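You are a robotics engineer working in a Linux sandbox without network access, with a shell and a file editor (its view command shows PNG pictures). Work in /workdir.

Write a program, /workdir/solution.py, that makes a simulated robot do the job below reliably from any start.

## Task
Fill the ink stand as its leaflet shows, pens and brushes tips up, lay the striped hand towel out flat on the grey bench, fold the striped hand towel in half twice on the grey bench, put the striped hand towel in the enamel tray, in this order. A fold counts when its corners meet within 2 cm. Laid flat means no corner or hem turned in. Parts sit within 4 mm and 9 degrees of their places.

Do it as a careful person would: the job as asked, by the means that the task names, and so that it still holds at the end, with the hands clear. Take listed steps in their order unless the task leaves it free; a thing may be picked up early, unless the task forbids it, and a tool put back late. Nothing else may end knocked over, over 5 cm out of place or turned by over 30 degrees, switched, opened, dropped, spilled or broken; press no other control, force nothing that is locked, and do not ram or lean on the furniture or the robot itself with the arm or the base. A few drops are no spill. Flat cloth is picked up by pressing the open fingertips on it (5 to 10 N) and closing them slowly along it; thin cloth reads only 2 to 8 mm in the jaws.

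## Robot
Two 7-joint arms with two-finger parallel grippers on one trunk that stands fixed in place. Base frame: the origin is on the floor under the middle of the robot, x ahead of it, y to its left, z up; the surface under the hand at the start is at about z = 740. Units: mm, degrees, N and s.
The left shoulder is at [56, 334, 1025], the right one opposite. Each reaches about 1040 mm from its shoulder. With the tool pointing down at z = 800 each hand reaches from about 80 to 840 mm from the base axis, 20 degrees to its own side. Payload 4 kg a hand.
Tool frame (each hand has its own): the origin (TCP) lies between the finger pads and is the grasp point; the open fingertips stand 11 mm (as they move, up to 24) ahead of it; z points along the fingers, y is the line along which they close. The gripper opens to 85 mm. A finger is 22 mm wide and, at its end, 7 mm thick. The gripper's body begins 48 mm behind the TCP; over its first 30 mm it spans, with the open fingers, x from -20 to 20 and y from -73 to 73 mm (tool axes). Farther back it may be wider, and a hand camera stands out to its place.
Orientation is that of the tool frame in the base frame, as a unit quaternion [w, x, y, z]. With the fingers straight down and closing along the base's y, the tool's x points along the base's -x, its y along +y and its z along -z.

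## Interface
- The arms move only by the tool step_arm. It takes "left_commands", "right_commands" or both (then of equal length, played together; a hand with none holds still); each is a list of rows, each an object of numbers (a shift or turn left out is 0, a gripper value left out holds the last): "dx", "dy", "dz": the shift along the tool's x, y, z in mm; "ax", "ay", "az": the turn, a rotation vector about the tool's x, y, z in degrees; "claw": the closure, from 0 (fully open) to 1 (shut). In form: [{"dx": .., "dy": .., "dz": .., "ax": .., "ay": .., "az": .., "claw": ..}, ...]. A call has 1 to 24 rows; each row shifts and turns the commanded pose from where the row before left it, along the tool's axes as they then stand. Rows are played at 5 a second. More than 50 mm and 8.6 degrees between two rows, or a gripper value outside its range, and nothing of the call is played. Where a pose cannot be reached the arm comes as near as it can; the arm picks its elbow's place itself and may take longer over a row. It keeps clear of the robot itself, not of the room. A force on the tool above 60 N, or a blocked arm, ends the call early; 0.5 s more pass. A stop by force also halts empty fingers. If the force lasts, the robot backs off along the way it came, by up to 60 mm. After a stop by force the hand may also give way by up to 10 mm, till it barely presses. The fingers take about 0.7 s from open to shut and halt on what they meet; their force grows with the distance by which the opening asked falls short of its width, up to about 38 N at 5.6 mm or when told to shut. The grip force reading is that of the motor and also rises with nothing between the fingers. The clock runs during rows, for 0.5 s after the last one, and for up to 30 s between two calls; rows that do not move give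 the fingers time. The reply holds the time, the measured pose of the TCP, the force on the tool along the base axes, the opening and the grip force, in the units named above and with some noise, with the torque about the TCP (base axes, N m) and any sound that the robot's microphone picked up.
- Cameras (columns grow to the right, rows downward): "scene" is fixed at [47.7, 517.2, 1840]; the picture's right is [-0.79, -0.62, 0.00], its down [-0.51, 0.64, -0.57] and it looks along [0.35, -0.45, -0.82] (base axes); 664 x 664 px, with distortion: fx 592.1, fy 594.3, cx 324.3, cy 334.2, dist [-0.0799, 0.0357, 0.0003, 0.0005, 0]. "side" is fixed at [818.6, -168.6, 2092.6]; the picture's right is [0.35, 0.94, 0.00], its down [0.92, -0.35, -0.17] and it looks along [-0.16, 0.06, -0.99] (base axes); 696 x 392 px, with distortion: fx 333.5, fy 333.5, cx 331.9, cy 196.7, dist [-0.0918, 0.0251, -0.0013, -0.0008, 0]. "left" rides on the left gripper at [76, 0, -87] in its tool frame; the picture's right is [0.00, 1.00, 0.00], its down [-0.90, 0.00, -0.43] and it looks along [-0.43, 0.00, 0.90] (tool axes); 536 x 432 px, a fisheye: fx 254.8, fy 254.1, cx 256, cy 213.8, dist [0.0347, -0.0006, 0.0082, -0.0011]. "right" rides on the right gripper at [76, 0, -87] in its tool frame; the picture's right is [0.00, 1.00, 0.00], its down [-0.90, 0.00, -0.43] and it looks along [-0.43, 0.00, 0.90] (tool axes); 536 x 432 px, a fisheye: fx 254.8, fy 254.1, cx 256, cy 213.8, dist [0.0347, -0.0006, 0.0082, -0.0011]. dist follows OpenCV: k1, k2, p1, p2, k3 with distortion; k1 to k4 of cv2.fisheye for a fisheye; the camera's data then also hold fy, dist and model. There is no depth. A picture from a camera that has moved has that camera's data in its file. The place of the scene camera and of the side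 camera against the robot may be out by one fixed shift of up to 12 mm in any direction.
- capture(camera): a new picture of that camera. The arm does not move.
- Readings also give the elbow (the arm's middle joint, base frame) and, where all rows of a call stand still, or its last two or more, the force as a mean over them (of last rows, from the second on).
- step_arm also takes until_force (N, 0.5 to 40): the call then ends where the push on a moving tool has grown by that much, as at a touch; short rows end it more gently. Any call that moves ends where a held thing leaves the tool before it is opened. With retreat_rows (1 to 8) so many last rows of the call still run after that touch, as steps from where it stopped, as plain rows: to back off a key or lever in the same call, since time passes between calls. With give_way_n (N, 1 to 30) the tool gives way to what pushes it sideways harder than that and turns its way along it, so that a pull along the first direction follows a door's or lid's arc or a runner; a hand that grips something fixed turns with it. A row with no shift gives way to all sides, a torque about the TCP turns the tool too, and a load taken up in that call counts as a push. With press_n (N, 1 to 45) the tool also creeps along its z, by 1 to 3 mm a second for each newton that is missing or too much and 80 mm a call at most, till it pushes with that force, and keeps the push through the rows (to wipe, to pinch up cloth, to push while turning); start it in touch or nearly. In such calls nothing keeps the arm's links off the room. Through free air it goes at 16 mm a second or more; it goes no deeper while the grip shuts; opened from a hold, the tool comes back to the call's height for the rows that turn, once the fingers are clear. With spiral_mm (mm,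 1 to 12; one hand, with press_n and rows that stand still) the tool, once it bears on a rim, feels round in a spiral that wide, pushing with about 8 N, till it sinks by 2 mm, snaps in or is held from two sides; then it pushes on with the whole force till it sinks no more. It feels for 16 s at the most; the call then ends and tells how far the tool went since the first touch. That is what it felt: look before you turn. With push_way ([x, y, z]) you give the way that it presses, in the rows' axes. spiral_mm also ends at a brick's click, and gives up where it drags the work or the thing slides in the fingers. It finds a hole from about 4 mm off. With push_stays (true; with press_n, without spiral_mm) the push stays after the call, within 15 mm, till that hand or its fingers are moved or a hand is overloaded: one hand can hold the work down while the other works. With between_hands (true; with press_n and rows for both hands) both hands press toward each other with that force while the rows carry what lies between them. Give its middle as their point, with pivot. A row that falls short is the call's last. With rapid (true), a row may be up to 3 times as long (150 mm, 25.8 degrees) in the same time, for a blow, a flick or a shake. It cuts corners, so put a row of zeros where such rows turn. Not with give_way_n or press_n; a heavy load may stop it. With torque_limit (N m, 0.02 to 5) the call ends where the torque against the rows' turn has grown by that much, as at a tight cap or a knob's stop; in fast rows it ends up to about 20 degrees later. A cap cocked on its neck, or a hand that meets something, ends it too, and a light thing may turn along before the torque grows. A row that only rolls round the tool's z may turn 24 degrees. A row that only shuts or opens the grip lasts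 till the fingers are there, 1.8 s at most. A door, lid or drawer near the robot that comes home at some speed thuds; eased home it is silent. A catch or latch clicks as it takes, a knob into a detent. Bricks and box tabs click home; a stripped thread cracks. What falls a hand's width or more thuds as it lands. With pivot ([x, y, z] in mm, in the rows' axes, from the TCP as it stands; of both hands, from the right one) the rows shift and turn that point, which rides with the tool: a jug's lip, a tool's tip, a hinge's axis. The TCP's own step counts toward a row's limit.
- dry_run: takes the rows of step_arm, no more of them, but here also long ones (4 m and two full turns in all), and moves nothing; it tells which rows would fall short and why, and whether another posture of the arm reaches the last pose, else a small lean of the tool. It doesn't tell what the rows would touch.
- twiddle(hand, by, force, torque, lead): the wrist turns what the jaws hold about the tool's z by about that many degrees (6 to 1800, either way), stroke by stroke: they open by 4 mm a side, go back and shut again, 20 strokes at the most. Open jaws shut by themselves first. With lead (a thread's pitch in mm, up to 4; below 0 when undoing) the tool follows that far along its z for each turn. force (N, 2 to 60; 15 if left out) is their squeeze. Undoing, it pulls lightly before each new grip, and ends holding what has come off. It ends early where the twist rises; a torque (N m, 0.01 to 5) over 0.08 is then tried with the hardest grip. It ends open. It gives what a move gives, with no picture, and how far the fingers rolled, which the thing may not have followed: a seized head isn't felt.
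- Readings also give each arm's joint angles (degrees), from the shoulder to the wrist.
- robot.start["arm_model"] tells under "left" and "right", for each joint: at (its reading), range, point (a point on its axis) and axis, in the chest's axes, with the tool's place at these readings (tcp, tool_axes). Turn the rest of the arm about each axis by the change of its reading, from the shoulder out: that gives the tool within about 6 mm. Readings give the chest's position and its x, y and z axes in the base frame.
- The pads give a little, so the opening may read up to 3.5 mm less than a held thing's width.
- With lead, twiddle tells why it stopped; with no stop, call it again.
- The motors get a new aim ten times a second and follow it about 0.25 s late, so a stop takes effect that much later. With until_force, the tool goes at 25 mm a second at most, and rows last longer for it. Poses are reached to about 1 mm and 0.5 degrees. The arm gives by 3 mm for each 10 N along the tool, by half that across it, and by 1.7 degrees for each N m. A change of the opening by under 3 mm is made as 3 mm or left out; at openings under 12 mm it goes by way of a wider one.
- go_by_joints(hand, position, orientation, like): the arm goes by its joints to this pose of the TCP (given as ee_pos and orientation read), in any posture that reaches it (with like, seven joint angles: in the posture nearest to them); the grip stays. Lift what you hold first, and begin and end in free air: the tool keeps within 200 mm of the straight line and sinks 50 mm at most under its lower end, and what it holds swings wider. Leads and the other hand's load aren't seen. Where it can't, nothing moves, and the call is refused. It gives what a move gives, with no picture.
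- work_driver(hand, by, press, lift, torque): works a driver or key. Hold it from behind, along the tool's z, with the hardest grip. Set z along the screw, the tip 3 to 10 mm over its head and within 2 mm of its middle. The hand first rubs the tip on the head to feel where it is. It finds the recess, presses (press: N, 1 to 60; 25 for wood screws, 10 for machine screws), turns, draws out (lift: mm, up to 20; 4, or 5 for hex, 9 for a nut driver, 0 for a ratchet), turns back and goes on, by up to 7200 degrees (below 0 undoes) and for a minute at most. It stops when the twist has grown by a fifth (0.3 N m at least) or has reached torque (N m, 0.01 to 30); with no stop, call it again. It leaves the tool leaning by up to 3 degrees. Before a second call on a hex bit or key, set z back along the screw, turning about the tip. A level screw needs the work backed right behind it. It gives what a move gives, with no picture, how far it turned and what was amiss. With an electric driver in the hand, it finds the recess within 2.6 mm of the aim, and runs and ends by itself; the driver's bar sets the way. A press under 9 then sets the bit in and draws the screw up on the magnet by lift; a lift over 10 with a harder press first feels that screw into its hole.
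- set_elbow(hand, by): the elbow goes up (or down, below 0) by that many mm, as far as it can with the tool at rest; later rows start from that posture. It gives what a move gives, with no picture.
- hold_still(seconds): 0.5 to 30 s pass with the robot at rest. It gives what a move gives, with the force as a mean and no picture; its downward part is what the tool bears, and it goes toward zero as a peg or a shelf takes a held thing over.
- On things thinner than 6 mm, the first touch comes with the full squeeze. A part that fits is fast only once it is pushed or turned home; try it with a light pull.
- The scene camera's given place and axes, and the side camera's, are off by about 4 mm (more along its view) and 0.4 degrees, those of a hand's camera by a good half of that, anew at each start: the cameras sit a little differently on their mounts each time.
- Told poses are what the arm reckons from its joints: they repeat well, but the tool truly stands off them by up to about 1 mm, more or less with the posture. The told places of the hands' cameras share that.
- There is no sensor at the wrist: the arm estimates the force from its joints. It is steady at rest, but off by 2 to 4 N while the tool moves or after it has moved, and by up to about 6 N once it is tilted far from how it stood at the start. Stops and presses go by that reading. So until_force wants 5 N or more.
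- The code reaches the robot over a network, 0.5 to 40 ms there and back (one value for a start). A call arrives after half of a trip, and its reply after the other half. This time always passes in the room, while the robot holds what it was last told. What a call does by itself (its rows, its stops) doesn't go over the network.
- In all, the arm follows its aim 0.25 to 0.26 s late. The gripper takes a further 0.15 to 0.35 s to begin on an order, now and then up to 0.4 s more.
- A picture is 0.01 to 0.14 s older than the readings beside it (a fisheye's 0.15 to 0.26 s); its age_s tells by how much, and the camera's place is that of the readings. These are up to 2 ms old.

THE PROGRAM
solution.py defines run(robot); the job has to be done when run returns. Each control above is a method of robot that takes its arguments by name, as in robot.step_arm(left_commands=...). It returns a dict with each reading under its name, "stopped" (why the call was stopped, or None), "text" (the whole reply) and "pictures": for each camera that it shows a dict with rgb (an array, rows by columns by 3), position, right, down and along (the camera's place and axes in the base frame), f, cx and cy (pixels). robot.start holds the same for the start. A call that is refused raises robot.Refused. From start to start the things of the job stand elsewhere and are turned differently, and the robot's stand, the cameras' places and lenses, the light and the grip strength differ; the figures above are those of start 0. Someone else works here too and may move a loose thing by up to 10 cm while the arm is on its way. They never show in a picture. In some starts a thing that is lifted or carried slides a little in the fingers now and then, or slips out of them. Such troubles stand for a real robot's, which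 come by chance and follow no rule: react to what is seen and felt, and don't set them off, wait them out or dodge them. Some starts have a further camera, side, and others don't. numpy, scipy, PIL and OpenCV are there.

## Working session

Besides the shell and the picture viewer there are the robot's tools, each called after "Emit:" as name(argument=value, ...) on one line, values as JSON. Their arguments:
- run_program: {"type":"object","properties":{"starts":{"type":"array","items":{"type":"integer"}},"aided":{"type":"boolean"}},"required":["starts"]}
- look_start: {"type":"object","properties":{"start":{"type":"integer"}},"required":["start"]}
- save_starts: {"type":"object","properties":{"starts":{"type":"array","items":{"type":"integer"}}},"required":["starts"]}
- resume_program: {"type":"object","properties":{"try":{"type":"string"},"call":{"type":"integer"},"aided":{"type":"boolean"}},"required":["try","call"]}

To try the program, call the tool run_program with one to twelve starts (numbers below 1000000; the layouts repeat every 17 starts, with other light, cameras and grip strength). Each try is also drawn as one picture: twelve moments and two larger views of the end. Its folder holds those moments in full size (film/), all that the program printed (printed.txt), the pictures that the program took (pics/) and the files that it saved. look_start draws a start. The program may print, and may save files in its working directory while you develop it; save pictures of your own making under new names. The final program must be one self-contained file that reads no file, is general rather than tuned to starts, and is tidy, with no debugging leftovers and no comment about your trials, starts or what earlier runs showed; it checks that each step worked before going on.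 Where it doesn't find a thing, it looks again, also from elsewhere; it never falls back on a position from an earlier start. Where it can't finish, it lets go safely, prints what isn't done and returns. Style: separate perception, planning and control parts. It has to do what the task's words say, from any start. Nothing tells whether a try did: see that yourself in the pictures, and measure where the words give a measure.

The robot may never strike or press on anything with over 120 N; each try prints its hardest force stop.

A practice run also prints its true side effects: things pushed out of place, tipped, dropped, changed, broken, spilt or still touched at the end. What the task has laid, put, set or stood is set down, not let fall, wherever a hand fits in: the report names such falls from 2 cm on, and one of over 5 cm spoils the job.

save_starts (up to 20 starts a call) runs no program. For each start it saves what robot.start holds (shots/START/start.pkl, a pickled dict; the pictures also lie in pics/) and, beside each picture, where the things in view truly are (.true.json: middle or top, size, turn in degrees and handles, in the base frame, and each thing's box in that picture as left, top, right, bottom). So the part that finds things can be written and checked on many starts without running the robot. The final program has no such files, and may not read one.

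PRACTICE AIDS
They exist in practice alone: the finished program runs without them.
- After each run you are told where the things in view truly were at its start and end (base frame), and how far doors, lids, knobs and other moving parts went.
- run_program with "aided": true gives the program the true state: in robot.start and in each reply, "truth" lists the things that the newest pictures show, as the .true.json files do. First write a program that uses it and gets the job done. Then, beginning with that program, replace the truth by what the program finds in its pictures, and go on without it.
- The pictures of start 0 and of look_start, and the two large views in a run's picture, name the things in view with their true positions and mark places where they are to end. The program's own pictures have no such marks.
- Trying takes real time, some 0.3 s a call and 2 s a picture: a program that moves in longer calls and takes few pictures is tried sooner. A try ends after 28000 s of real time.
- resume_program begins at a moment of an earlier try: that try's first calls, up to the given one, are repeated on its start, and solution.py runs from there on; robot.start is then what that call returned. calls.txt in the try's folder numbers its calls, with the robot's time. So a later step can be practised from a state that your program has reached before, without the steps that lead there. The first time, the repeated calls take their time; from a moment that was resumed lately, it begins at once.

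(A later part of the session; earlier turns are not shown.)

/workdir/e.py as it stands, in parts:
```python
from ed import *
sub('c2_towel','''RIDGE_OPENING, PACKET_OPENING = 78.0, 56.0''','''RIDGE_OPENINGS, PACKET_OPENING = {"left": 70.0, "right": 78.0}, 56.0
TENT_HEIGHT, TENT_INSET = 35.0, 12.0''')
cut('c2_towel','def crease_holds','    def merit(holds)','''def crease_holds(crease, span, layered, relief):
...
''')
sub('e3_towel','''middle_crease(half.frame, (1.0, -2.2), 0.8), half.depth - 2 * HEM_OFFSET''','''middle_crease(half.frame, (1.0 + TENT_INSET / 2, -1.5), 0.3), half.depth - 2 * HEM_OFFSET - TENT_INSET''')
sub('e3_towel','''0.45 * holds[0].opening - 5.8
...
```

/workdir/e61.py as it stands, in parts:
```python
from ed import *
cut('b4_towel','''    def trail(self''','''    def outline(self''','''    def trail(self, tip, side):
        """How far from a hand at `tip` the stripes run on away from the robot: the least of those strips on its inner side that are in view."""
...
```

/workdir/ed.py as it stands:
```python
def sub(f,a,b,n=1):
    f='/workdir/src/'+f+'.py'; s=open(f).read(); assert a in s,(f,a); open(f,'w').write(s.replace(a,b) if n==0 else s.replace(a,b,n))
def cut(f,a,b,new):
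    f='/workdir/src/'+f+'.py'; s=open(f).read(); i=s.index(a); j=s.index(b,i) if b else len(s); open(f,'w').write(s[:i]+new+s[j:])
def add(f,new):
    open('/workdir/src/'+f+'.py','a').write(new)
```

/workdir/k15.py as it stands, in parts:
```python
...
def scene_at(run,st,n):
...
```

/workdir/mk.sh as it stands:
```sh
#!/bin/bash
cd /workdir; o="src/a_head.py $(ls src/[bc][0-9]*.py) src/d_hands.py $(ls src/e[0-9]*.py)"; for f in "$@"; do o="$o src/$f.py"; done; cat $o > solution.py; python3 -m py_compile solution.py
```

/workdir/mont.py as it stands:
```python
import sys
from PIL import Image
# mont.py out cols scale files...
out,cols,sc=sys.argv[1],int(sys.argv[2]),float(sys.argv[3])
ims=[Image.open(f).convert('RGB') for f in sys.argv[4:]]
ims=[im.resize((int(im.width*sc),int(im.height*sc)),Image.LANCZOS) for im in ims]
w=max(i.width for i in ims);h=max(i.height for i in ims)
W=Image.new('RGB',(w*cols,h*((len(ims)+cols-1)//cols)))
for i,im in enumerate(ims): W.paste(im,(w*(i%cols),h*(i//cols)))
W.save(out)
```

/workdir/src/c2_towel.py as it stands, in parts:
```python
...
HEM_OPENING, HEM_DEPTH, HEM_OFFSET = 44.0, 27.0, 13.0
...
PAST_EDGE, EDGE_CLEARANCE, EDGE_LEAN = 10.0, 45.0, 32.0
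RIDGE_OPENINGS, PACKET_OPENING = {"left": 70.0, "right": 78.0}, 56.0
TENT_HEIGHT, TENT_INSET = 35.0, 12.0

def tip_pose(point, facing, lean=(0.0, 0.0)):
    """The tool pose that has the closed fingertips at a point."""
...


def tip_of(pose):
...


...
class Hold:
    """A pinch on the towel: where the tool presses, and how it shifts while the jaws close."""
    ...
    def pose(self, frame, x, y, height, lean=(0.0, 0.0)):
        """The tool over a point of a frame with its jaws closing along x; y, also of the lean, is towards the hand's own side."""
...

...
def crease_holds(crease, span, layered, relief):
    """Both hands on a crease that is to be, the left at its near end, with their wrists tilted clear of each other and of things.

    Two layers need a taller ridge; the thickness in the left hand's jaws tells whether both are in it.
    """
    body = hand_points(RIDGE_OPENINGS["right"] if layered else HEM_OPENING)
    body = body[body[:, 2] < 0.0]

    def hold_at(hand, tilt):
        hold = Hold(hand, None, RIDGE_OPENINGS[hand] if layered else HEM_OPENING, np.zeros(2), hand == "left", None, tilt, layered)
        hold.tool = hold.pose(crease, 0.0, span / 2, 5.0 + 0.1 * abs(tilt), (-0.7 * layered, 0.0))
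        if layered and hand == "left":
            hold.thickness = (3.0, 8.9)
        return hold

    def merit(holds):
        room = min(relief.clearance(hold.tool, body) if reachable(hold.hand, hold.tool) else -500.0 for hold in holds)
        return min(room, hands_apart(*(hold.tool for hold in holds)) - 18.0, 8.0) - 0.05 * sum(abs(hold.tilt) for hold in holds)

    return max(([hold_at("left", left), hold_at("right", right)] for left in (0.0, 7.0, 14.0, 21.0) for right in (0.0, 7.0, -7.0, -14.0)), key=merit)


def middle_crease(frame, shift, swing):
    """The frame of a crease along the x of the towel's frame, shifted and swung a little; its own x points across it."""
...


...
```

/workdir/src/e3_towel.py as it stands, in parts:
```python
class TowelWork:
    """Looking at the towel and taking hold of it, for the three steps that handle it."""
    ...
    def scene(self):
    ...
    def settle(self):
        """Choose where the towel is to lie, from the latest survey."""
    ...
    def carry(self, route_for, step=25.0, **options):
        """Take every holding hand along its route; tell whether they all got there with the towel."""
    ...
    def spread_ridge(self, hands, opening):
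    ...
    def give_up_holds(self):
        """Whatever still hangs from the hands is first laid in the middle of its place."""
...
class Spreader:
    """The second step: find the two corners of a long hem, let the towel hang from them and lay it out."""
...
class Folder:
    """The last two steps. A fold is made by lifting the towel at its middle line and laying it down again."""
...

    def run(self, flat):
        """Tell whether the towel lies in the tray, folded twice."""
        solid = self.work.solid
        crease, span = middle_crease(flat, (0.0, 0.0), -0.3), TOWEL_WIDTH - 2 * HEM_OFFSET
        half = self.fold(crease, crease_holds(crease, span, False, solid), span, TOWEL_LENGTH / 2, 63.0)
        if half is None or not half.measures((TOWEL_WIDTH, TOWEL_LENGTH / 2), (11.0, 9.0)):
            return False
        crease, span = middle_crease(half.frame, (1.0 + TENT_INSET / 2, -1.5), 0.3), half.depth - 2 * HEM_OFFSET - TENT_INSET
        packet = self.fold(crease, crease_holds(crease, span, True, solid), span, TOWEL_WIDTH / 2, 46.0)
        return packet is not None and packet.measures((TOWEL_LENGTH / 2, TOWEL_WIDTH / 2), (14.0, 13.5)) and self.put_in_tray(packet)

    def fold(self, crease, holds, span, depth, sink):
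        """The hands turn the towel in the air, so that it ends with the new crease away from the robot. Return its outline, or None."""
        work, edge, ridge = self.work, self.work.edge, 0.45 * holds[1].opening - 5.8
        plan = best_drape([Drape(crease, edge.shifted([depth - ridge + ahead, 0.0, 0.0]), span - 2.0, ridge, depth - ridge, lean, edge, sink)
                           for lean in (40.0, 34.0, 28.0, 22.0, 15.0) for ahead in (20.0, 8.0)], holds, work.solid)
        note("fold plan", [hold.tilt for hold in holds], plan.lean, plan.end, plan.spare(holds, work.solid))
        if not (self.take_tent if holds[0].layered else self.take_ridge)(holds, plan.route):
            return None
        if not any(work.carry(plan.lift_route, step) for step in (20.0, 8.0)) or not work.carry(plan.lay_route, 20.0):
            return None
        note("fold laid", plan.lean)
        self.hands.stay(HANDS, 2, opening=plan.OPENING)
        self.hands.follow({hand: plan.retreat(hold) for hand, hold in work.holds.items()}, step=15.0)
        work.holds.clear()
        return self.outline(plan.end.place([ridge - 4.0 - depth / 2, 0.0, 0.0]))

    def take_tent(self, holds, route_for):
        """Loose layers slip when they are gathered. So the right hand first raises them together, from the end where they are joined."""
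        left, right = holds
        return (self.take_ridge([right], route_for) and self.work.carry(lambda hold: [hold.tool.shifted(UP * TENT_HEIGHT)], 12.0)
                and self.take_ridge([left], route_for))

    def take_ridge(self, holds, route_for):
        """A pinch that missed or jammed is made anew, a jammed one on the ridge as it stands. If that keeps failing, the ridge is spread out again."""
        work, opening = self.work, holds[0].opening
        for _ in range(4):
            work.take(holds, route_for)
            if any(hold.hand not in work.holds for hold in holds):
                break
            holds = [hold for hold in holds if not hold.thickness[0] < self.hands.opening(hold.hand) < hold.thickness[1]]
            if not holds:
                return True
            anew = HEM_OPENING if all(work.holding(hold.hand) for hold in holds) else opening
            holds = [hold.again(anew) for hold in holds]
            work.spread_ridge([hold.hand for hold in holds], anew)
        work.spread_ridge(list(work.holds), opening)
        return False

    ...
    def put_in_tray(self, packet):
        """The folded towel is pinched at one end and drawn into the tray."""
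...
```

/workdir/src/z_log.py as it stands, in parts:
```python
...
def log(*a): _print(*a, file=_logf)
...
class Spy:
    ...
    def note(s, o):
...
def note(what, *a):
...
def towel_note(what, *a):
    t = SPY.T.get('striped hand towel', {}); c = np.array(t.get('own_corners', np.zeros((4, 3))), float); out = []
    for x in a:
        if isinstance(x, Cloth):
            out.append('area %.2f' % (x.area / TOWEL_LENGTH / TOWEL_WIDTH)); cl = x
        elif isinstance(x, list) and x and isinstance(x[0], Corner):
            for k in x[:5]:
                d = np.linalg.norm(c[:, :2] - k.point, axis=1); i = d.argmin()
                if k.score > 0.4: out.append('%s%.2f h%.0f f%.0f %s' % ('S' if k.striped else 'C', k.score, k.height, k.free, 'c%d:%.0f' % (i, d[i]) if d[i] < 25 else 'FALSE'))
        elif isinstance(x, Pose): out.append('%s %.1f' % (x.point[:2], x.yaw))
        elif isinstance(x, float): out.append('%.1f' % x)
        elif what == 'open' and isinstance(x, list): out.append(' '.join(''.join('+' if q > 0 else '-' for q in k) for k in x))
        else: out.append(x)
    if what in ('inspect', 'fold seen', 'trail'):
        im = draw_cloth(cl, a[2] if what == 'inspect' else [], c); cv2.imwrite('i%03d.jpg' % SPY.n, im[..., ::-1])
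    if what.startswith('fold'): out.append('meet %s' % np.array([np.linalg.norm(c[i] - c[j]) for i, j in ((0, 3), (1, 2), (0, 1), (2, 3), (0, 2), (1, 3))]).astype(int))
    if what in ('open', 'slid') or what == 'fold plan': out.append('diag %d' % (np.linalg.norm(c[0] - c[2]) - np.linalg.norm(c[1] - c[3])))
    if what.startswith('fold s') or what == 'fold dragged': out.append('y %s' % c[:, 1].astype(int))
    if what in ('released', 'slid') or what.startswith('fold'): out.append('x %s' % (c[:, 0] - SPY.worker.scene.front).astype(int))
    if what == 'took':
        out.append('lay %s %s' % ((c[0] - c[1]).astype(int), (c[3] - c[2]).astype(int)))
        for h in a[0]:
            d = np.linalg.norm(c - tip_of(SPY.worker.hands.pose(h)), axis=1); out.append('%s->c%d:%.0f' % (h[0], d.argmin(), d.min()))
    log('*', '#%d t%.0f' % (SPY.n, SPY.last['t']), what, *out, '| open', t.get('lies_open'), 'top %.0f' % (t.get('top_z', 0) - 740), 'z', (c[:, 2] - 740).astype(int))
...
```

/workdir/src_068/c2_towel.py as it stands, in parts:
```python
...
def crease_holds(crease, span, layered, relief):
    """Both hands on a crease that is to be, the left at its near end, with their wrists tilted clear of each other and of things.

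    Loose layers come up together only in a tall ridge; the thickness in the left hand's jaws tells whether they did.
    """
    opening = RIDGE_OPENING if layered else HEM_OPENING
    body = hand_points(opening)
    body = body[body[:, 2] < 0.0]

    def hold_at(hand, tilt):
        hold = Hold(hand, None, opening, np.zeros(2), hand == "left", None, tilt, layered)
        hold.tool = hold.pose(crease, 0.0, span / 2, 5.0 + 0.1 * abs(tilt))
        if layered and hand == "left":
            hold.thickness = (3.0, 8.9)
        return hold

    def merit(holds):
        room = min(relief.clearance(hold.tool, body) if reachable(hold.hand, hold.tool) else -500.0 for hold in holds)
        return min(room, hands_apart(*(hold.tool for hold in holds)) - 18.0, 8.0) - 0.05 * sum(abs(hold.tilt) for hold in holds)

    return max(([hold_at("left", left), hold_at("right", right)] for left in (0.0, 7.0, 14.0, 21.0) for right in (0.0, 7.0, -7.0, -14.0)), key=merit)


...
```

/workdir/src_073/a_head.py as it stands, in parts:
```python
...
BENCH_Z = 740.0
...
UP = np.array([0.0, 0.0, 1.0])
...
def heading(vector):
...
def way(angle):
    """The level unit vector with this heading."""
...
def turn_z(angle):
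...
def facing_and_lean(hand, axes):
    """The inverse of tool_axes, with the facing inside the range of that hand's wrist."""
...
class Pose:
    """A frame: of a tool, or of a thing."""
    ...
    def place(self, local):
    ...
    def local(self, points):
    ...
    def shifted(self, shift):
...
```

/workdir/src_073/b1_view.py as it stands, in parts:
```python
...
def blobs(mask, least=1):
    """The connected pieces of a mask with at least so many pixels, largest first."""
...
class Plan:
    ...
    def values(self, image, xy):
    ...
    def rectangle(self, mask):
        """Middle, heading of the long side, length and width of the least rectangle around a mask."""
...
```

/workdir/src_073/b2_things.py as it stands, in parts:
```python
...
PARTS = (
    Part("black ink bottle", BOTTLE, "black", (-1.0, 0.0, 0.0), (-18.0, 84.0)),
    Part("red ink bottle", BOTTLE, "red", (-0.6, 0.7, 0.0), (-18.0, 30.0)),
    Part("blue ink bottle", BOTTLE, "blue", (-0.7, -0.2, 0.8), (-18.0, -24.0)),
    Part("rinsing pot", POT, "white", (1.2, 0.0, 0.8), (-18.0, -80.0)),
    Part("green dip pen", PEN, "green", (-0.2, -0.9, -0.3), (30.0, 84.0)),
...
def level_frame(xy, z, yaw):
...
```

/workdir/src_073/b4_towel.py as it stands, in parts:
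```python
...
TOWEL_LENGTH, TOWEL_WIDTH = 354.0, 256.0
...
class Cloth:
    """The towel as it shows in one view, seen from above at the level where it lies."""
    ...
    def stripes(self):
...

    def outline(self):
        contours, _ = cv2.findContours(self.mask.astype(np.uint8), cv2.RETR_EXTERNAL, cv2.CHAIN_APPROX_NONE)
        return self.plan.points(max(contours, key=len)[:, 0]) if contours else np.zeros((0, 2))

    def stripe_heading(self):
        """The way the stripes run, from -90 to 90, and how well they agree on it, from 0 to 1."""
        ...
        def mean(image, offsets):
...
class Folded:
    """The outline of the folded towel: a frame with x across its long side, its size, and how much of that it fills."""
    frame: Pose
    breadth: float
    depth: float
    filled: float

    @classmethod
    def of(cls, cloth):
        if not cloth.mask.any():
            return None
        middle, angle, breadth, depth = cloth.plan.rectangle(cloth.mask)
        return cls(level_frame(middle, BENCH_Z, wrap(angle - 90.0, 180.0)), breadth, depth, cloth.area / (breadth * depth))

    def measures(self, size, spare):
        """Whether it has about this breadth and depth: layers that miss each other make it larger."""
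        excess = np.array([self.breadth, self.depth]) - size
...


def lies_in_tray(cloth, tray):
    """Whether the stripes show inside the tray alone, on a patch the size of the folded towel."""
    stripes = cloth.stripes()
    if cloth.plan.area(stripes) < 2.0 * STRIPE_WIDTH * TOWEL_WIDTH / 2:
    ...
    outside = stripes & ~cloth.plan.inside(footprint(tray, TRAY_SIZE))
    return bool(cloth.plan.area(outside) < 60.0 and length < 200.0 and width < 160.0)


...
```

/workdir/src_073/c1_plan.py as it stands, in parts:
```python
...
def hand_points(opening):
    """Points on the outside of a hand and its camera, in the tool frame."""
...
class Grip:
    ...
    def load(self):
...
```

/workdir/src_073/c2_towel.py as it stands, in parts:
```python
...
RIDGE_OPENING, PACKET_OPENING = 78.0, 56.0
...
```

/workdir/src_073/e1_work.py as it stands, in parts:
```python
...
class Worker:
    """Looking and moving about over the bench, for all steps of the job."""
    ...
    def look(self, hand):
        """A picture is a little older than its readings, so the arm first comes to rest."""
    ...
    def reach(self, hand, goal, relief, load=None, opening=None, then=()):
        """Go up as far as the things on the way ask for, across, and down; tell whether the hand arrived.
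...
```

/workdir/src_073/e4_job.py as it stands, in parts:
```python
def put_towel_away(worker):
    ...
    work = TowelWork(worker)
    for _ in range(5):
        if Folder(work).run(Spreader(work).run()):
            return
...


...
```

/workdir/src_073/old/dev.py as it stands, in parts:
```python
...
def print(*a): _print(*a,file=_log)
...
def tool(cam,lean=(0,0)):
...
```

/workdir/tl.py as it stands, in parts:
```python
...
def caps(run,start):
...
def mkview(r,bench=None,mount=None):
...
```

```bash
cd /workdir; cat > k27.py <<'E'
from k15 import *
data=pickle.load(open('packets.pkl','rb')); out={}
for k,v in data.items():
    c=v['c']; sp=max(np.linalg.norm(c[i]-c[j]) for i in range(4) for j in range(4))
    cl=v['cloth']; cl.plan.slant=None; cl.plan.xy=cl.plan.xy.astype(np.float32); cl.stripe=cl.stripe.astype(np.float32)
    if sp<70: out[k]=v
    else: cl.plan.tones=None
pickle.dump(out,open('pk2.pkl','wb')); pickle.dump({k:v for k,v in data.items() if k not in out},open('pk1.pkl','wb')); print(len(out),len(data))
E
python3 k27.py; rm packets.pkl; ls -la pk?.pkl; cat tl.py | head -12
cat > k28.py <<'E'
from k15 import *
np.set_printoptions(precision=0,suppress=True,linewidth=200)
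for k,v in pickle.load(open('pk2.pkl','rb')).items():
    if v['tray'] is not None: continue
    cl,c=v['cloth'],v['c']; F=Folded.of(cl); sp=max(np.linalg.norm(c[i]-c[j]) for i in range(4) for j in range(4))
    fr=level_frame(F.frame.point,BENCH_Z,cl.stripe_heading()[0])
    loc=lambda m: fr.local(np.c_[cl.plan.xy[m],np.zeros(m.sum())])[:,:2]
    P=loc(cl.mask); left=np.percentile(P[np.abs(P[:,0])<30,1],99.5)
    band=P[(P[:,1]>left-35)&(P[:,1]<left-8)]; far,near=np.percentile(band[:,0],(99.7,0.3))
    st=[loc(b) for b in blobs(cl.stripes(),12)]; st=[s[s[:,1]>left-26] for s in st]; st=[s for s in st if len(s)>10]
    long=[s for s in st if np.ptp(s[:,0])>70 and len(s)>450]
    if long: s=long[0]; T=s[:,0].min(); kind='S'
    else: q=[s[:,0].max() for s in st if s[:,0].min()<near+12 and s[:,0].max()<near+45]; T=max(q,default=near); kind='C'
    ne=P[P[:,0]<near+45]; ne=ne[ne[:,0]>near+22]; B=np.ptp(ne[:,1])
    t=fr.local(c)[:,:2]; top=c[:,2].argmax()
    print(k,kind,'sp %2.0f'%sp,'| Lmax %.0f Lt %.0f gap %.0f Bnear %.0f'%(far-near,far-T,T-near,B),'| %.0fx%.0f %.0f'%(F.breadth,F.depth,F.filled*100),'| true L',far-t[:,0],'y',t[:,1]-left,'top',top)
E
python3 k28.py
```

```text
32 95
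-rw-r--r-- 1 agent agent 379248287 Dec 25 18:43 pk1.pkl
-rw-r--r-- 1 agent agent 314288646 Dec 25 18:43 pk2.pkl
import glob,pickle,json,os,sys,re
from PIL import Image
for _f in ['a_head']+sorted(os.path.basename(f)[:-3] for f in glob.glob('/workdir/src/[bc][0-9]*.py')): exec(compile(open('/workdir/src/%s.py'%_f).read(),_f,'exec'))
np.set_printoptions(precision=2,suppress=True,linewidth=220)
def caps(run,start):
    d='/workdir/runs/%03d_start%d/'%(run,start)
    P=sorted(f for f in glob.glob(d+'pics/*.png') if '/000_' not in f); C=sorted(glob.glob(d+'cap*.pkl'),key=lambda f:int(re.findall(r'cap(\d+)',f)[0]))
    P=sorted(P,key=lambda f:int(os.path.basename(f).split('_')[0]))[-len(C):] if C else []
    out=[]
    for p,c in zip(P,C):
        r=pickle.load(open(c,'rb')); r['file']=p; r['hand']=p.split('_')[-1][:-4]; r['n']=int(re.findall(r'cap(\d+)',c)[0]); r['T']={t['name']:t for t in r['truth'] or []}; out.append(r)
    return out
(46, 17, 534) S sp 19 | Lmax 136 Lt 117 gap 19 Bnear 185 | 185x138 95 | true L [129. 133. 136. 118.] y [ -9. -11.  -8.  -3.] top 2
(49, 51, 423) S sp 19 | Lmax 134 Lt 113 gap 20 Bnear 191 | 192x136 91 | true L [123. 128. 131. 113.] y [  7.   4. -10.  -7.] top 3
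(49, 59, 397) S sp 25 | Lmax 146 Lt 127 gap 18 Bnear 184 | 184x148 92 | true L [124. 145. 147. 125.] y [-1. -8. -9. -3.] top 3
(58, 29, 100) S sp  9 | Lmax 129 Lt 128 gap 1 Bnear 178 | 181x133 96 | true L [128. 130. 129. 124.] y [-1. -5. -2. -4.] top 0
(58, 62, 173) C sp 19 | Lmax 133 Lt 121 gap 12 Bnear 188 | 188x136 93 | true L [132. 129. 121. 136.] y [-10.  -7.   4.  -8.] top 2
(58, 63, 181) S sp  9 | Lmax 131 Lt 127 gap 4 Bnear 178 | 180x135 96 | true L [129. 132. 132. 131.] y [ 1.  2.  3. -2.] top 3
(62, 12, 121) S sp 23 | Lmax 145 Lt 131 gap 14 Bnear 185 | 186x148 90 | true L [128. 142. 121. 121.] y [ 0. -8.  1. -2.] top 0
(62, 151, 103) S sp 42 | Lmax 160 Lt 126 gap 34 Bnear 184 | 185x164 86 | true L [126. 128. 163. 128.] y [  0.  -2. -21.  -3.] top 3
(62, 29, 121) S sp 26 | Lmax 144 Lt 127 gap 17 Bnear 181 | 193x148 89 | true L [126. 146. 121. 122.] y [  1.  -7. -15. -17.] top 0
(62, 45, 180) C sp 42 | Lmax 155 Lt 128 gap 27 Bnear 180 | 182x159 84 | true L [155. 125. 119. 122.] y [-19.  -3.   2.   1.] top 1
(62, 63, 118) S sp 11 | Lmax 132 Lt 129 gap 3 Bnear 180 | 183x134 96 | true L [130. 134. 131. 129.] y [ 0. -3. -3. -6.] top 0
(62, 79, 116) S sp 23 | Lmax 141 Lt 125 gap 16 Bnear 181 | 181x144 92 | true L [123. 123. 145. 128.] y [-1. -3. -9. -5.] top 3
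(62, 80, 104) S sp 13 | Lmax 133 Lt 127 gap 6 Bnear 178 | 181x135 93 | true L [131. 134. 136. 124.] y [-1. -7. -5. -3.] top 0
(62, 83, 137) S sp 22 | Lmax 141 Lt 124 gap 17 Bnear 177 | 180x143 94 | true L [126. 139. 141. 124.] y [ -3. -17. -15.  -2.] top 2
(62, 97, 121) S sp 12 | Lmax 131 Lt 130 gap 1 Bnear 182 | 184x134 93 | true L [128. 128. 126. 123.] y [-3. -3. -7. -9.] top 0
(69, 151, 28) S sp 22 | Lmax 140 Lt 128 gap 12 Bnear 181 | 184x142 92 | true L [123. 123. 143. 129.] y [ -3.  -4. -12.  -5.] top 3
(73, 12, 136) S sp 22 | Lmax 123 Lt 110 gap 13 Bnear 194 | 194x125 92 | true L [107. 120. 120. 117.] y [  0. -10. -16. -18.] top 0
(73, 151, 116) S sp  6 | Lmax 132 Lt 129 gap 3 Bnear 178 | 180x135 96 | true L [129. 132. 134. 131.] y [-5. -5. -3. -4.] top 3
(73, 63, 128) S sp 21 | Lmax 133 Lt 118 gap 15 Bnear 191 | 192x134 90 | true L [120. 135. 133. 130.] y [  1. -10. -12. -16.] top 0
(73, 79, 166) C sp 30 | Lmax 143 Lt 129 gap 14 Bnear 178 | 181x145 93 | true L [123. 122. 129. 148.] y [  1.  -2.  -1. -14.] top 0
(73, 80, 122) S sp 45 | Lmax 158 Lt 126 gap 32 Bnear 185 | 201x163 84 | true L [130. 163. 129. 125.] y [  0. -29. -26. -24.] top 0
(75, 151, 34) S sp 24 | Lmax 136 Lt 112 gap 25 Bnear 180 | 182x138 94 | true L [131. 135. 139. 115.] y [-4. -6. -2. -2.] top 3
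```

```bash
cd /workdir; cat > k29.py <<'E'
from k15 import *
np.set_printoptions(precision=0,suppress=True,linewidth=200)
n=0; ims=[]
for k,v in pickle.load(open('pk1.pkl','rb')).items():
    if v['tray'] is not None: continue
    cl,c=v['cloth'],v['c']; F=Folded.of(cl)
    if F is None or cl.area<0.42*354*256: continue
    o=np.argsort(c[:,1]); m=max(np.linalg.norm(c[o[0]]-c[o[1]]),np.linalg.norm(c[o[2]]-c[o[3]]))
    ok=F.measures((TOWEL_WIDTH,TOWEL_LENGTH/2),(11.,9.)); n+=1
    if m>7 or not ok: print(k,'ok' if ok else 'REJ','meet %.0f'%m,'%.0fx%.0f %.0f'%(F.breadth,F.depth,F.filled*100),*(F.frame.local(c)[o]))
print(n)
E
python3 k29.py
```

```text
(46, 17, 520) ok meet 12 265x180 97 [ -91. -132.    2.] [ -86. -121.    3.] [-87. 127.   1.] [-88. 131.   2.]
(46, 24, 422) ok meet 7 262x180 97 [ -86. -130.    4.] [ -84. -124.    8.] [-86. 124.   1.] [-86. 132.   2.]
(49, 51, 399) ok meet 8 261x180 96 [ -86. -131.    1.] [ -82. -124.    3.] [-85. 127.   1.] [-84. 128.   2.]
(49, 51, 552) ok meet 23 262x180 95 [ -66. -134.    1.] [ -82. -126.   14.] [-84. 120.   1.] [-84. 128.   3.]
(49, 54, 593) ok meet 8 262x181 97 [ -80. -130.    1.] [ -86. -125.    1.] [-87. 127.   3.] [-87. 127.   1.]
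(49, 55, 456) ok meet 10 263x181 97 [ -89. -132.    1.] [ -86. -127.    3.] [-89. 123.   1.] [-89. 126.  11.]
(49, 65, 418) ok meet 7 260x181 97 [ -89. -133.    1.] [ -86. -127.    3.] [-92. 125.   1.] [-90. 125.   3.]
(58, 15, 101) ok meet 8 260x181 97 [ -90. -135.    1.] [ -89. -130.    7.] [-89. 124.   1.] [-90. 126.   2.]
(58, 15, 126) ok meet 10 241x181 97 [ -90. -123.    1.] [ -92. -114.    6.] [-89. 113.   1.] [-90. 115.   2.]
(58, 32, 200) ok meet 14 262x177 96 [ -88. -135.    1.] [ -83. -127.   11.] [-88. 123.   3.] [-84. 127.   9.]
(60, 100, 101) REJ meet 28 259x190 95 [ -87. -136.    1.] [ -72. -136.    1.] [-95. 117.   1.] [-67. 121.   1.]
(60, 66, 178) ok meet 7 258x179 95 [ -89. -131.    4.] [ -89. -130.    1.] [-84. 125.   6.] [-89. 127.   1.]
(60, 80, 103) REJ meet 33 268x179 94 [ -61. -138.    1.] [ -90. -124.    6.] [-89. 120.   1.] [-88. 132.   1.]
(60, 83, 101) ok meet 8 257x177 97 [ -88. -133.    1.] [ -86. -126.    3.] [-87. 126.   1.] [-87. 128.   2.]
(60, 97, 130) ok meet 8 263x179 97 [ -87. -131.    6.] [ -84. -124.    6.] [-85. 124.   1.] [-83. 129.   1.]
(62, 134, 88) REJ meet 37 274x195 90 [ -84. -140.    1.] [ -88. -126.    1.] [-100.  113.    1.] [-68. 130.   7.]
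(62, 151, 87) ok meet 8 263x180 97 [ -91. -134.    1.] [ -91. -126.    3.] [-89. 123.   1.] [-89. 129.   1.]
(62, 45, 166) ok meet 8 256x177 97 [ -89. -132.    3.] [ -84. -128.    8.] [-85. 124.   4.] [-83. 126.   4.]
(62, 62, 212) ok meet 9 263x178 96 [ -87. -127.    1.] [ -88. -123.    3.] [-89. 127.   4.] [-85. 135.   4.]
(62, 97, 105) ok meet 9 261x180 96 [ -86. -129.    1.] [ -85. -128.   10.] [-84. 127.   3.] [-85. 128.   1.]
(69, 151, 14) ok meet 8 263x180 97 [ -91. -135.    1.] [ -91. -126.    3.] [-89. 123.   1.] [-89. 129.   1.]
(73, 45, 208) ok meet 18 256x177 97 [ -86. -132.    1.] [ -87. -131.    3.] [-72. 117.  13.] [-84. 124.   1.]
(75, 151, 14) ok meet 8 264x180 97 [ -91. -134.    1.] [ -90. -126.    3.] [-89. 123.   1.] [-89. 129.   1.]
55
```

```bash
cd /workdir; ls runs/074_start151/pics runs/064_start151/pics runs/063_start151/pics | grep png | tr '\n' ' '; P=($(ls runs/074_start151/pics/*png)); Q=($(ls runs/064_start151/pics/*png)); R=($(ls runs/063_start151/pics/*png)); python3 mont.py v/a.jpg 3 1.0 ${P[0]} ${P[2]} ${P[-1]} ${Q[-3]} ${Q[-2]} ${R[-2]}
```

```text
117_left.png 118_left.png 118_left.png 126_left.png 137_left.png bash: Q: bad array subscript
bash: Q: bad array subscript
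bash: R: bad array subscript
```

View /workdir/v/a.jpg

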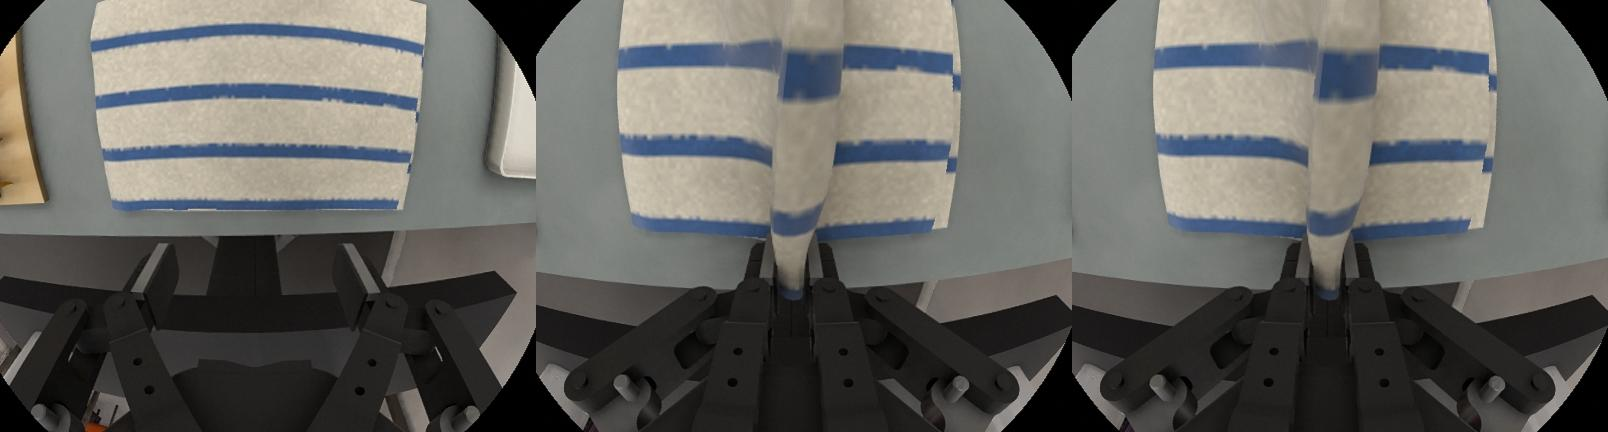

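```bash
cd /workdir; python3 - <<'E'
from ed import *
sub('b4_towel','''    def outline(self):
        contours''','''    def reach(self, point, headings):
        """How far the towel runs on from a point: the least for these headings."""
        steps = np.arange(0.0, 160.0, 0.5)
        return min(steps[self.plan.values(self.cover, point + steps[:, None] * way(angle)) > 0.5].max(initial=0.0) for angle in headings)

    def outline(self):
        contours''')
E
cat > k30.py <<'E'
from k15 import *
S=scene_at(62,151,100)
for run in (63,64,65,66,67,68,74):
    C=caps(run,151); r=C[-1]; v=mkview(r); c=np.array(r['T']['striped hand towel']['own_corners'],float)
    w,x,y,z=r['left_orientation']; tip=tip_of(Pose(np.array(r['left_ee_pos']),Rotation.from_quat([x,y,z,w]).as_matrix()))
    cl=Cloth(v,S,tip[:2]+[70,0]); print(run,len(C),tip,[cl.reach(tip[:2],s*np.array([70.,76,82])) for s in (1,-1)],np.linalg.norm(c[:,:2]-tip[:2],axis=1),c[:,2]-740)
E
python3 k30.py
```

```text
63 1 [336.4 -31.6 820.6] [np.float64(0.0), np.float64(0.0)] [129.02 123.04 135.53 127.46] [1. 1. 1. 3.]
64 1 [336.4 -31.6 820.6] [np.float64(0.0), np.float64(0.0)] [129.02 123.04 135.53 127.46] [1. 1. 1. 3.]
65 1 [336.4 -31.6 820.6] [np.float64(0.0), np.float64(0.0)] [129.02 123.04 135.53 127.46] [1. 1. 1. 3.]
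66 1 [336.4 -31.6 820.6] [np.float64(0.0), np.float64(0.0)] [129.02 123.04 135.53 127.46] [1. 1. 1. 3.]
67 1 [336.4 -31.6 820.6] [np.float64(0.0), np.float64(0.0)] [129.02 123.04 135.53 127.46] [1. 1. 1. 3.]
68 1 [336.4 -31.6 820.6] [np.float64(0.0), np.float64(0.0)] [129.02 123.04 135.53 127.46] [1. 1. 1. 3.]
74 3 [335.65 -31.24 750.3 ] [np.float64(96.5), np.float64(93.0)] [95.8  90.84 94.86 82.79] [1. 1. 1. 2.]
```

```bash
cd /workdir; sed -n 13,30p tl.py; sed -n 119,150p src/b1_view.py; cat > k31.py <<'E'
from k15 import *
S=scene_at(62,151,100); ims=[]
for run in (63,74):
  for r in caps(run,151):
    v=mkview(r); cl=Cloth(v,S,np.array([400.,-30])); print(run,r['file'],v.camera.point,v.bench_tone,cl.area)
    ims.append(np.uint8(np.dstack([cl.cover,cl.mask,cl.stripe])*255)[100:-100,150:-150][::-1,::-1])
cv2.imwrite('v/a.jpg',np.hstack(ims))
E
python3 k31.py
```

```text
def mkview(r,bench=None,mount=None):
    pic=json.load(open(r['file'].replace('.png','.json'))); pic['rgb']=np.array(Image.open(r['file']).convert('RGB')); h=r['hand']
    w,x,y,z=r[h+'_orientation']
    v=View(pic,Pose(np.array(r[h+'_ee_pos']),Rotation.from_quat([x,y,z,w]).as_matrix()),r[h+'_gripper_width'],r.get('mount') if mount is None else mount,r.get('bench') if bench is None else bench); v.rec=r; return v
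def views(run,start,want=None):
    B={}; out=[]
    for r in caps(run,start):
        if r['hand'] not in HANDS: continue
        if want and r['hand'] in B and not want(r): continue
        v=mkview(r,B.get(r['hand'])); B.setdefault(r['hand'],v.bench_tone)
        if not want or want(r): out.append(v)
    return out
def tone_rgb(t):
    g=t[...,0]-(t[...,1]+t[...,2])/3; return np.uint8(np.clip(np.exp(np.stack([g+t[...,1],g,g+t[...,2]],-1))*125,0,255))
def show(ims,out='/workdir/v/a.png',cols=4,flip=False):
    ims=[i[::-1,::-1] if flip else i for i in ims]
    h=max(i.shape[0] for i in ims); w=max(i.shape[1] for i in ims); W=np.zeros((h*((len(ims)+cols-1)//cols),w*cols,3),np.uint8)
    for k,i in enumerate(ims): W[k//cols*h:k//cols*h+i.shape[0],k%cols*w:k%cols*w+i.shape[1]]=i
    def _relative_tones(self, bench_tone):
        logs = np.log(cv2.GaussianBlur(self.rgb.astype(np.float32), (0, 0), 0.7) + 6.0)
        tones = np.stack([logs.mean(-1), logs[..., 0] - logs[..., 1], logs[..., 2] - logs[..., 1]], -1)
        pixels = np.stack(np.meshgrid(np.arange(0, logs.shape[1], 5), np.arange(0, logs.shape[0], 5)), -1).reshape(-1, 2)
        ground = self.on_level(pixels, BENCH_Z)
        usable = self.valid & ~grown(self.rgb.max(-1) > 240, 2)
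        pixels = pixels[usable[pixels[:, 1], pixels[:, 0]] & (ground[:, 0] > 230) & (ground[:, 0] < 900) & (np.abs(ground[:, 1] + 100) < 600)]
        samples = cv2.blur(tones, (5, 5))[pixels[:, 1], pixels[:, 0]]
        if bench_tone is None:
            seeds = samples[::max(1, len(samples) // 200)]
            votes = (np.abs(samples[None] - seeds[:, None]) < [0.15, 0.03, 0.03]).all(-1).sum(1)
            bench_tone = seeds[votes.argmax()]
        bench = (np.abs(samples - bench_tone) < [0.45, 0.05, 0.05]).all(-1)
        if bench.sum() < 150:
            return (tones - bench_tone).astype(np.float32), bench_tone

        def terms(u, v):
            u, v = (u - self.centre[0]) / self.focal[0], (v - self.centre[1]) / self.focal[1]
            return np.stack([np.ones_like(u), u, v, u * u, u * v, v * v], -1)

        design, bright = terms(pixels[:, 0], pixels[:, 1]), samples[:, 0]
        shading = np.array([np.percentile(bright[bench], 22), 0, 0, 0, 0, 0])
        for width in (0.2, 0.15, 0.12, 0.08):
            use = bench & (np.abs(bright - design @ shading) < width)
            shading = np.linalg.solve(design[use].T @ design[use] + np.diag([1e-6] + [2.0] * 5), design[use].T @ bright[use])
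        bench_tone = np.median(samples[use], 0)
        rows, columns = np.indices(logs.shape[:2])
        tones[..., 0] -= terms(columns, rows) @ shading
        tones[..., 1:] -= bench_tone[1:]
        return tones.astype(np.float32), bench_tone


63 /workdir/runs/063_start151/pics/117_left.png [411.1 -31.2 930.8] [ 5.28  0.05 -0.1 ] 23676.0
74 /workdir/runs/074_start151/pics/118_left.png [411.1 -31.2 930.8] [ 5.23  0.05 -0.1 ] 24929.0
74 /workdir/runs/074_start151/pics/126_left.png [411.1 -31.2 930.8] [ 4.93 -0.03 -0.03] 31881.0
74 /workdir/runs/074_start151/pics/137_left.png [410.4 -31.  860.6] [ 4.89 -0.03 -0.03] 21336.0
```

```bash
cd /workdir; python3 - <<'E'
from ed import *
sub('b4_towel','''def lies_in_tray(''','''def corner_spread(cloth):
    """About how far the four corners of the twice folded towel, at its near left, lie apart.

    The top layer ends where its hem stripe ends, or where that of the layer below comes out. A layer that is too long hides a short one.
    """
    middle, axes = cloth.plan.xy[cloth.mask].mean(0), turn_z(cloth.stripe_heading()[0])[:2, :2]
    x, y = ((cloth.plan.xy[cloth.mask] - middle) @ axes).T
    left = np.percentile(y[np.abs(x) < 30.0], 99.5)
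    near, far = np.percentile(x[np.abs(y - left + 21.0) < 14.0], (0.3, 99.7))
    pieces = [(cloth.plan.xy[piece] - middle) @ axes for piece in blobs(cloth.stripes(), 12)]
    pieces = [along for along in (piece[piece[:, 1] > left - 26.0, 0] for piece in pieces) if len(along) > 10]
    own = [along.min() for along in pieces if len(along) > 450 and np.ptp(along) > 70.0]
    below = [along.max() for along in pieces if along.min() < near + 12.0 and along.max() < near + 45.0]
    top = own[0] if own else max(below, default=near)
    lengthwise = max(top - near, 2.0 * (far - near - 2.0) - TOWEL_WIDTH)
    return float(np.hypot(lengthwise, np.ptp(y[np.abs(x - near - 33.0) < 12.0]) - TOWEL_LENGTH / 2))


def lies_in_tray(''')
sub('b4_towel','length < 200.0 and width < 160.0','length < 190.0 and width < 150.0')
E
cat > k32.py <<'E'
from k15 import *
np.set_printoptions(precision=0,suppress=True,linewidth=200)
for k,v in pickle.load(open('pk2.pkl','rb')).items():
    cl,c=v['cloth'],v['c']; sp=max(np.linalg.norm(c[i]-c[j]) for i in range(4) for j in range(4))
    if v['tray'] is None: print(k,'%.0f %.0f'%(sp,corner_spread(cl)),end='; ')
    else: print('\n',k,'%.0f'%sp,np.array(cl.plan.rectangle(cl.stripes())[2:]),lies_in_tray(cl,v['tray']))
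for f in ('c1_plan','c2_towel'): pass
cr=middle_crease(level_frame((400,0),740,0),(1,-1.5),0)
h=Hold('left',None,78,np.zeros(2),True,None,0.,True); p=h.pose(cr,0,75,5,(-1.0,0)); np.set_printoptions(precision=2)
print(p.place([0,39,11]),p.place([0,-39,11]),facing_and_lean('left',p.axes))
p=tip_pose((400,0,745),facing_and_lean('left',p.axes)[0],(0,-1.)); print('y9',p.place([0,39,11]),p.place([0,-39,11]))
E
python3 k32.py
```

```text
(46, 17, 534) 19 21; (49, 51, 423) 19 25; (49, 59, 397) 25 32; (58, 29, 100) 9 1; 
 (58, 29, 117) 14 [135. 128.] True
(58, 62, 173) 19 16; 
 (58, 62, 190) 20 [159. 124.] True
(58, 63, 181) 9 4; 
 (58, 63, 198) 12 [151. 128.] True
(62, 12, 121) 23 31; (62, 151, 103) 42 61; (62, 29, 121) 26 29; (62, 45, 180) 42 51; (62, 63, 118) 11 5; 
 (62, 63, 135) 10 [140. 128.] True
(62, 79, 116) 23 22; 
 (62, 79, 133) 53 [160. 132.] True
(62, 80, 104) 13 6; 
 (62, 80, 121) 25 [138. 127.] True
(62, 83, 137) 22 22; 
 (62, 83, 154) 34 [144. 108.] True
(62, 97, 121) 12 6; 
 (62, 97, 151) 12 [137. 127.] True
(69, 151, 28) 22 20; 
 (69, 151, 43) 37 [159. 131.] True
(73, 12, 136) 22 21; (73, 151, 116) 6 4; 
 (73, 151, 131) 8 [141. 127.] True
(73, 63, 128) 21 21; (73, 79, 166) 30 26; (73, 80, 122) 45 57; (75, 151, 34) 24 25; [326.   -40.72 757.32] [326.    37.27 758.68] [ 0. -0. -1.]
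y9 [400.   -39.22 757.32] [400.    38.77 758.68]
```

```bash
cd /workdir; python3 - <<'E'
from ed import *
sub('c2_towel','''RIDGE_OPENINGS, PACKET_OPENING = {"left": 70.0, "right": 78.0}, 56.0
TENT_HEIGHT, TENT_INSET = 35.0, 12.0''','''RIDGE_OPENING, PACKET_OPENING = 78.0, 56.0
TENT_HEIGHT = 0.0''')
sub('c2_towel','''    body = hand_points(RIDGE_OPENINGS["right"] if layered else HEM_OPENING)
''','''    opening = RIDGE_OPENING if layered else HEM_OPENING
    body = hand_points(opening)
''')
sub('c2_towel','RIDGE_OPENINGS[hand] if layered else HEM_OPENING','opening')
sub('c2_towel','(-0.7 * layered, 0.0)','(-1.0 * layered, 0.0)')
sub('e3_towel','''middle_crease(half.frame, (1.0 + TENT_INSET / 2, -1.5), 0.3), half.depth - 2 * HEM_OFFSET - TENT_INSET''','''middle_crease(half.frame, (1.0, -1.5), 0.2), half.depth - 2 * HEM_OFFSET''')
sub('e3_towel','''        return packet is not None and packet.measures((TOWEL_LENGTH / 2, TOWEL_WIDTH / 2), (14.0, 13.5)) and self.put_in_tray(packet)
''','''        if packet is None or not packet.measures((TOWEL_LENGTH / 2, TOWEL_WIDTH / 2), (20.0, 20.0)):
            return False
        note("fold spread", corner_spread(packet.cloth))
        return corner_spread(packet.cloth) < spread and self.put_in_tray(packet)
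''')
sub('e3_towel','''    def run(self, flat):
        """Tell whether the towel lies in the tray, folded twice."""''','''    def run(self, flat, spread):
        """Tell whether the towel lies in the tray, folded twice. It is put there only if its corners lie within `spread` of each other."""''')
sub('e3_towel','self.take_tent if','self.take_layers if')
cut('e3_towel','    def take_tent(','    def take_ridge(','''    def take_layers(self, holds, route_for):
        """Loose layers may slip on each other when they are gathered. Then the left hand spreads its end of the ridge and gathers it anew."""
        work, (left, right) = self.work, holds
        if TENT_HEIGHT:
            if not (self.take_ridge([right], route_for) and work.carry(lambda hold: [hold.tool.shifted(UP * TENT_HEIGHT)], 12.0)):
                return False
            holds = [left]
        for _ in range(3):
            if not self.take_ridge(holds, route_for):
                return False
            tip, along = tip_of(self.hands.aim["left"])[:2], heading(right.tool.point - left.tool.point)
            cloth = Cloth(work.worker.look("left"), work.scene, tip)
            wings = [cloth.reach(tip, along + side * np.array([70.0, 76.0, 82.0])) for side in (1, -1)]
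            note("wings", cloth, np.array(wings), tip)
            if max(wings) < (TOWEL_WIDTH - left.opening) / 2 + 14.0:
                return True
            work.spread_ridge(["left"], left.opening)
            holds = [left]
        work.spread_ridge(["right"], right.opening)
        return False

''')
sub('b4_towel','''    """The outline of the folded towel: a frame with x across its long side, its size, and how much of that it fills."""
    frame: Pose''','''    """The outline of the folded towel: a frame with x across its long side, its size, and how much of that it fills."""
    cloth: Cloth
    frame: Pose''')
sub('b4_towel','return cls(level_frame(middle','return cls(cloth, level_frame(middle')
sub('e4_job','''    for _ in range(5):
        if Folder(work).run(Spreader(work).run()):''','''    for spread in (13.0, 13.0, 14.0, 15.0, 16.0, 17.0, 18.0):
        if Folder(work).run(Spreader(work).run(), spread):''')
sub('z_log',"""    if what in ('inspect', 'fold seen', 'trail'):""","""    if what == 'wings': out.append('true %s' % np.linalg.norm(c[:, :2] - a[2], axis=1).astype(int))
    if what in ('inspect', 'fold seen', 'trail', 'wings'):""")
E
cat > src/y4.py <<'E'
LIMIT=400
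def run(robot):
    global SPY, TENT_HEIGHT
    SPY=robot=Spy(robot); W=robot.worker=Worker(robot)
    TENT_HEIGHT = 28.0 if START in (29,80,114,151,79,148) else 0.0; log('* V tent', TENT_HEIGHT)
    try:
        work=TowelWork(W); W.scene.seated=set(PARTS); work.settle(); log('* place',work.place.point,work.place.yaw,W.scene.front)
        for _ in range(3):
            flat=Spreader(work).run(); log('* FLAT')
            if Folder(work).run(flat, 18.0): log('* DONE'); break
            log('* REDO'); work.give_up_holds()
    except Unfinished as e: log('* UNFINISHED',e)
    except TimeoutError: log('* LIMIT')
    except Exception:
        import traceback; log('* CRASH', traceback.format_exc())
E
./mk.sh z_log y4; python3 k11.py; grep -h 'fold plan' runs/0[4-7]*/log.txt | wc -l; for d in runs/058_* runs/06[0-2]_* runs/073_*; do echo $d $(grep -m1 'fold seen' $d/log.txt | awk '{print $3}'); done | sed 's/runs.//; s/_start/ /' | sort -k2,2n | awk '{a[$2]=a[$2]" "$3; if($3=="")a[$2]=a[$2]" -"} END{for(k in a)print k, k%17, a[k]}' | sort -k2,2n -k1,1n
```

```text
unused defs []
unused consts []
odd attrs ['_getframe', 'basename', 'co_name', 'f_code', 'f_locals', 'findall', 'format_exc', 'fun', 'getcwd', 'go_by_joints', 'hold_still', 'path', 'time', 'x']
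91
51 0   -
53 2   -
55 4   -
59 8   -
11 11   -
28 11   -  -
45 11   - t362 t430
62 11  t333 t472
79 11  t203 t337
12 12  t213 t231 t227 t212 t241
29 12  t175 t221 t196 t225
46 12  t233  -
63 12  t337 t223 t240 t216 t240
80 12  t206 t226 t190 t222
97 12  t279 t225 t221
114 12   -
65 14   -
15 15  t202 t204  -
32 15  t412
49 15   -
66 15  t237 t359
83 15  t209 t261 t248  -
100 15  t209 t347
117 15   -
134 15  t265 t175
151 15  t210 t185 t209
168 15   -
185 15   -
```

```bash
cd /workdir; sed -i 's/(29,80,114,151,79,148)/(29,80,151,134,15,66)/' src/y4.py; ./mk.sh z_log y4; cp -r src src_076
```

```text
(no output)
```

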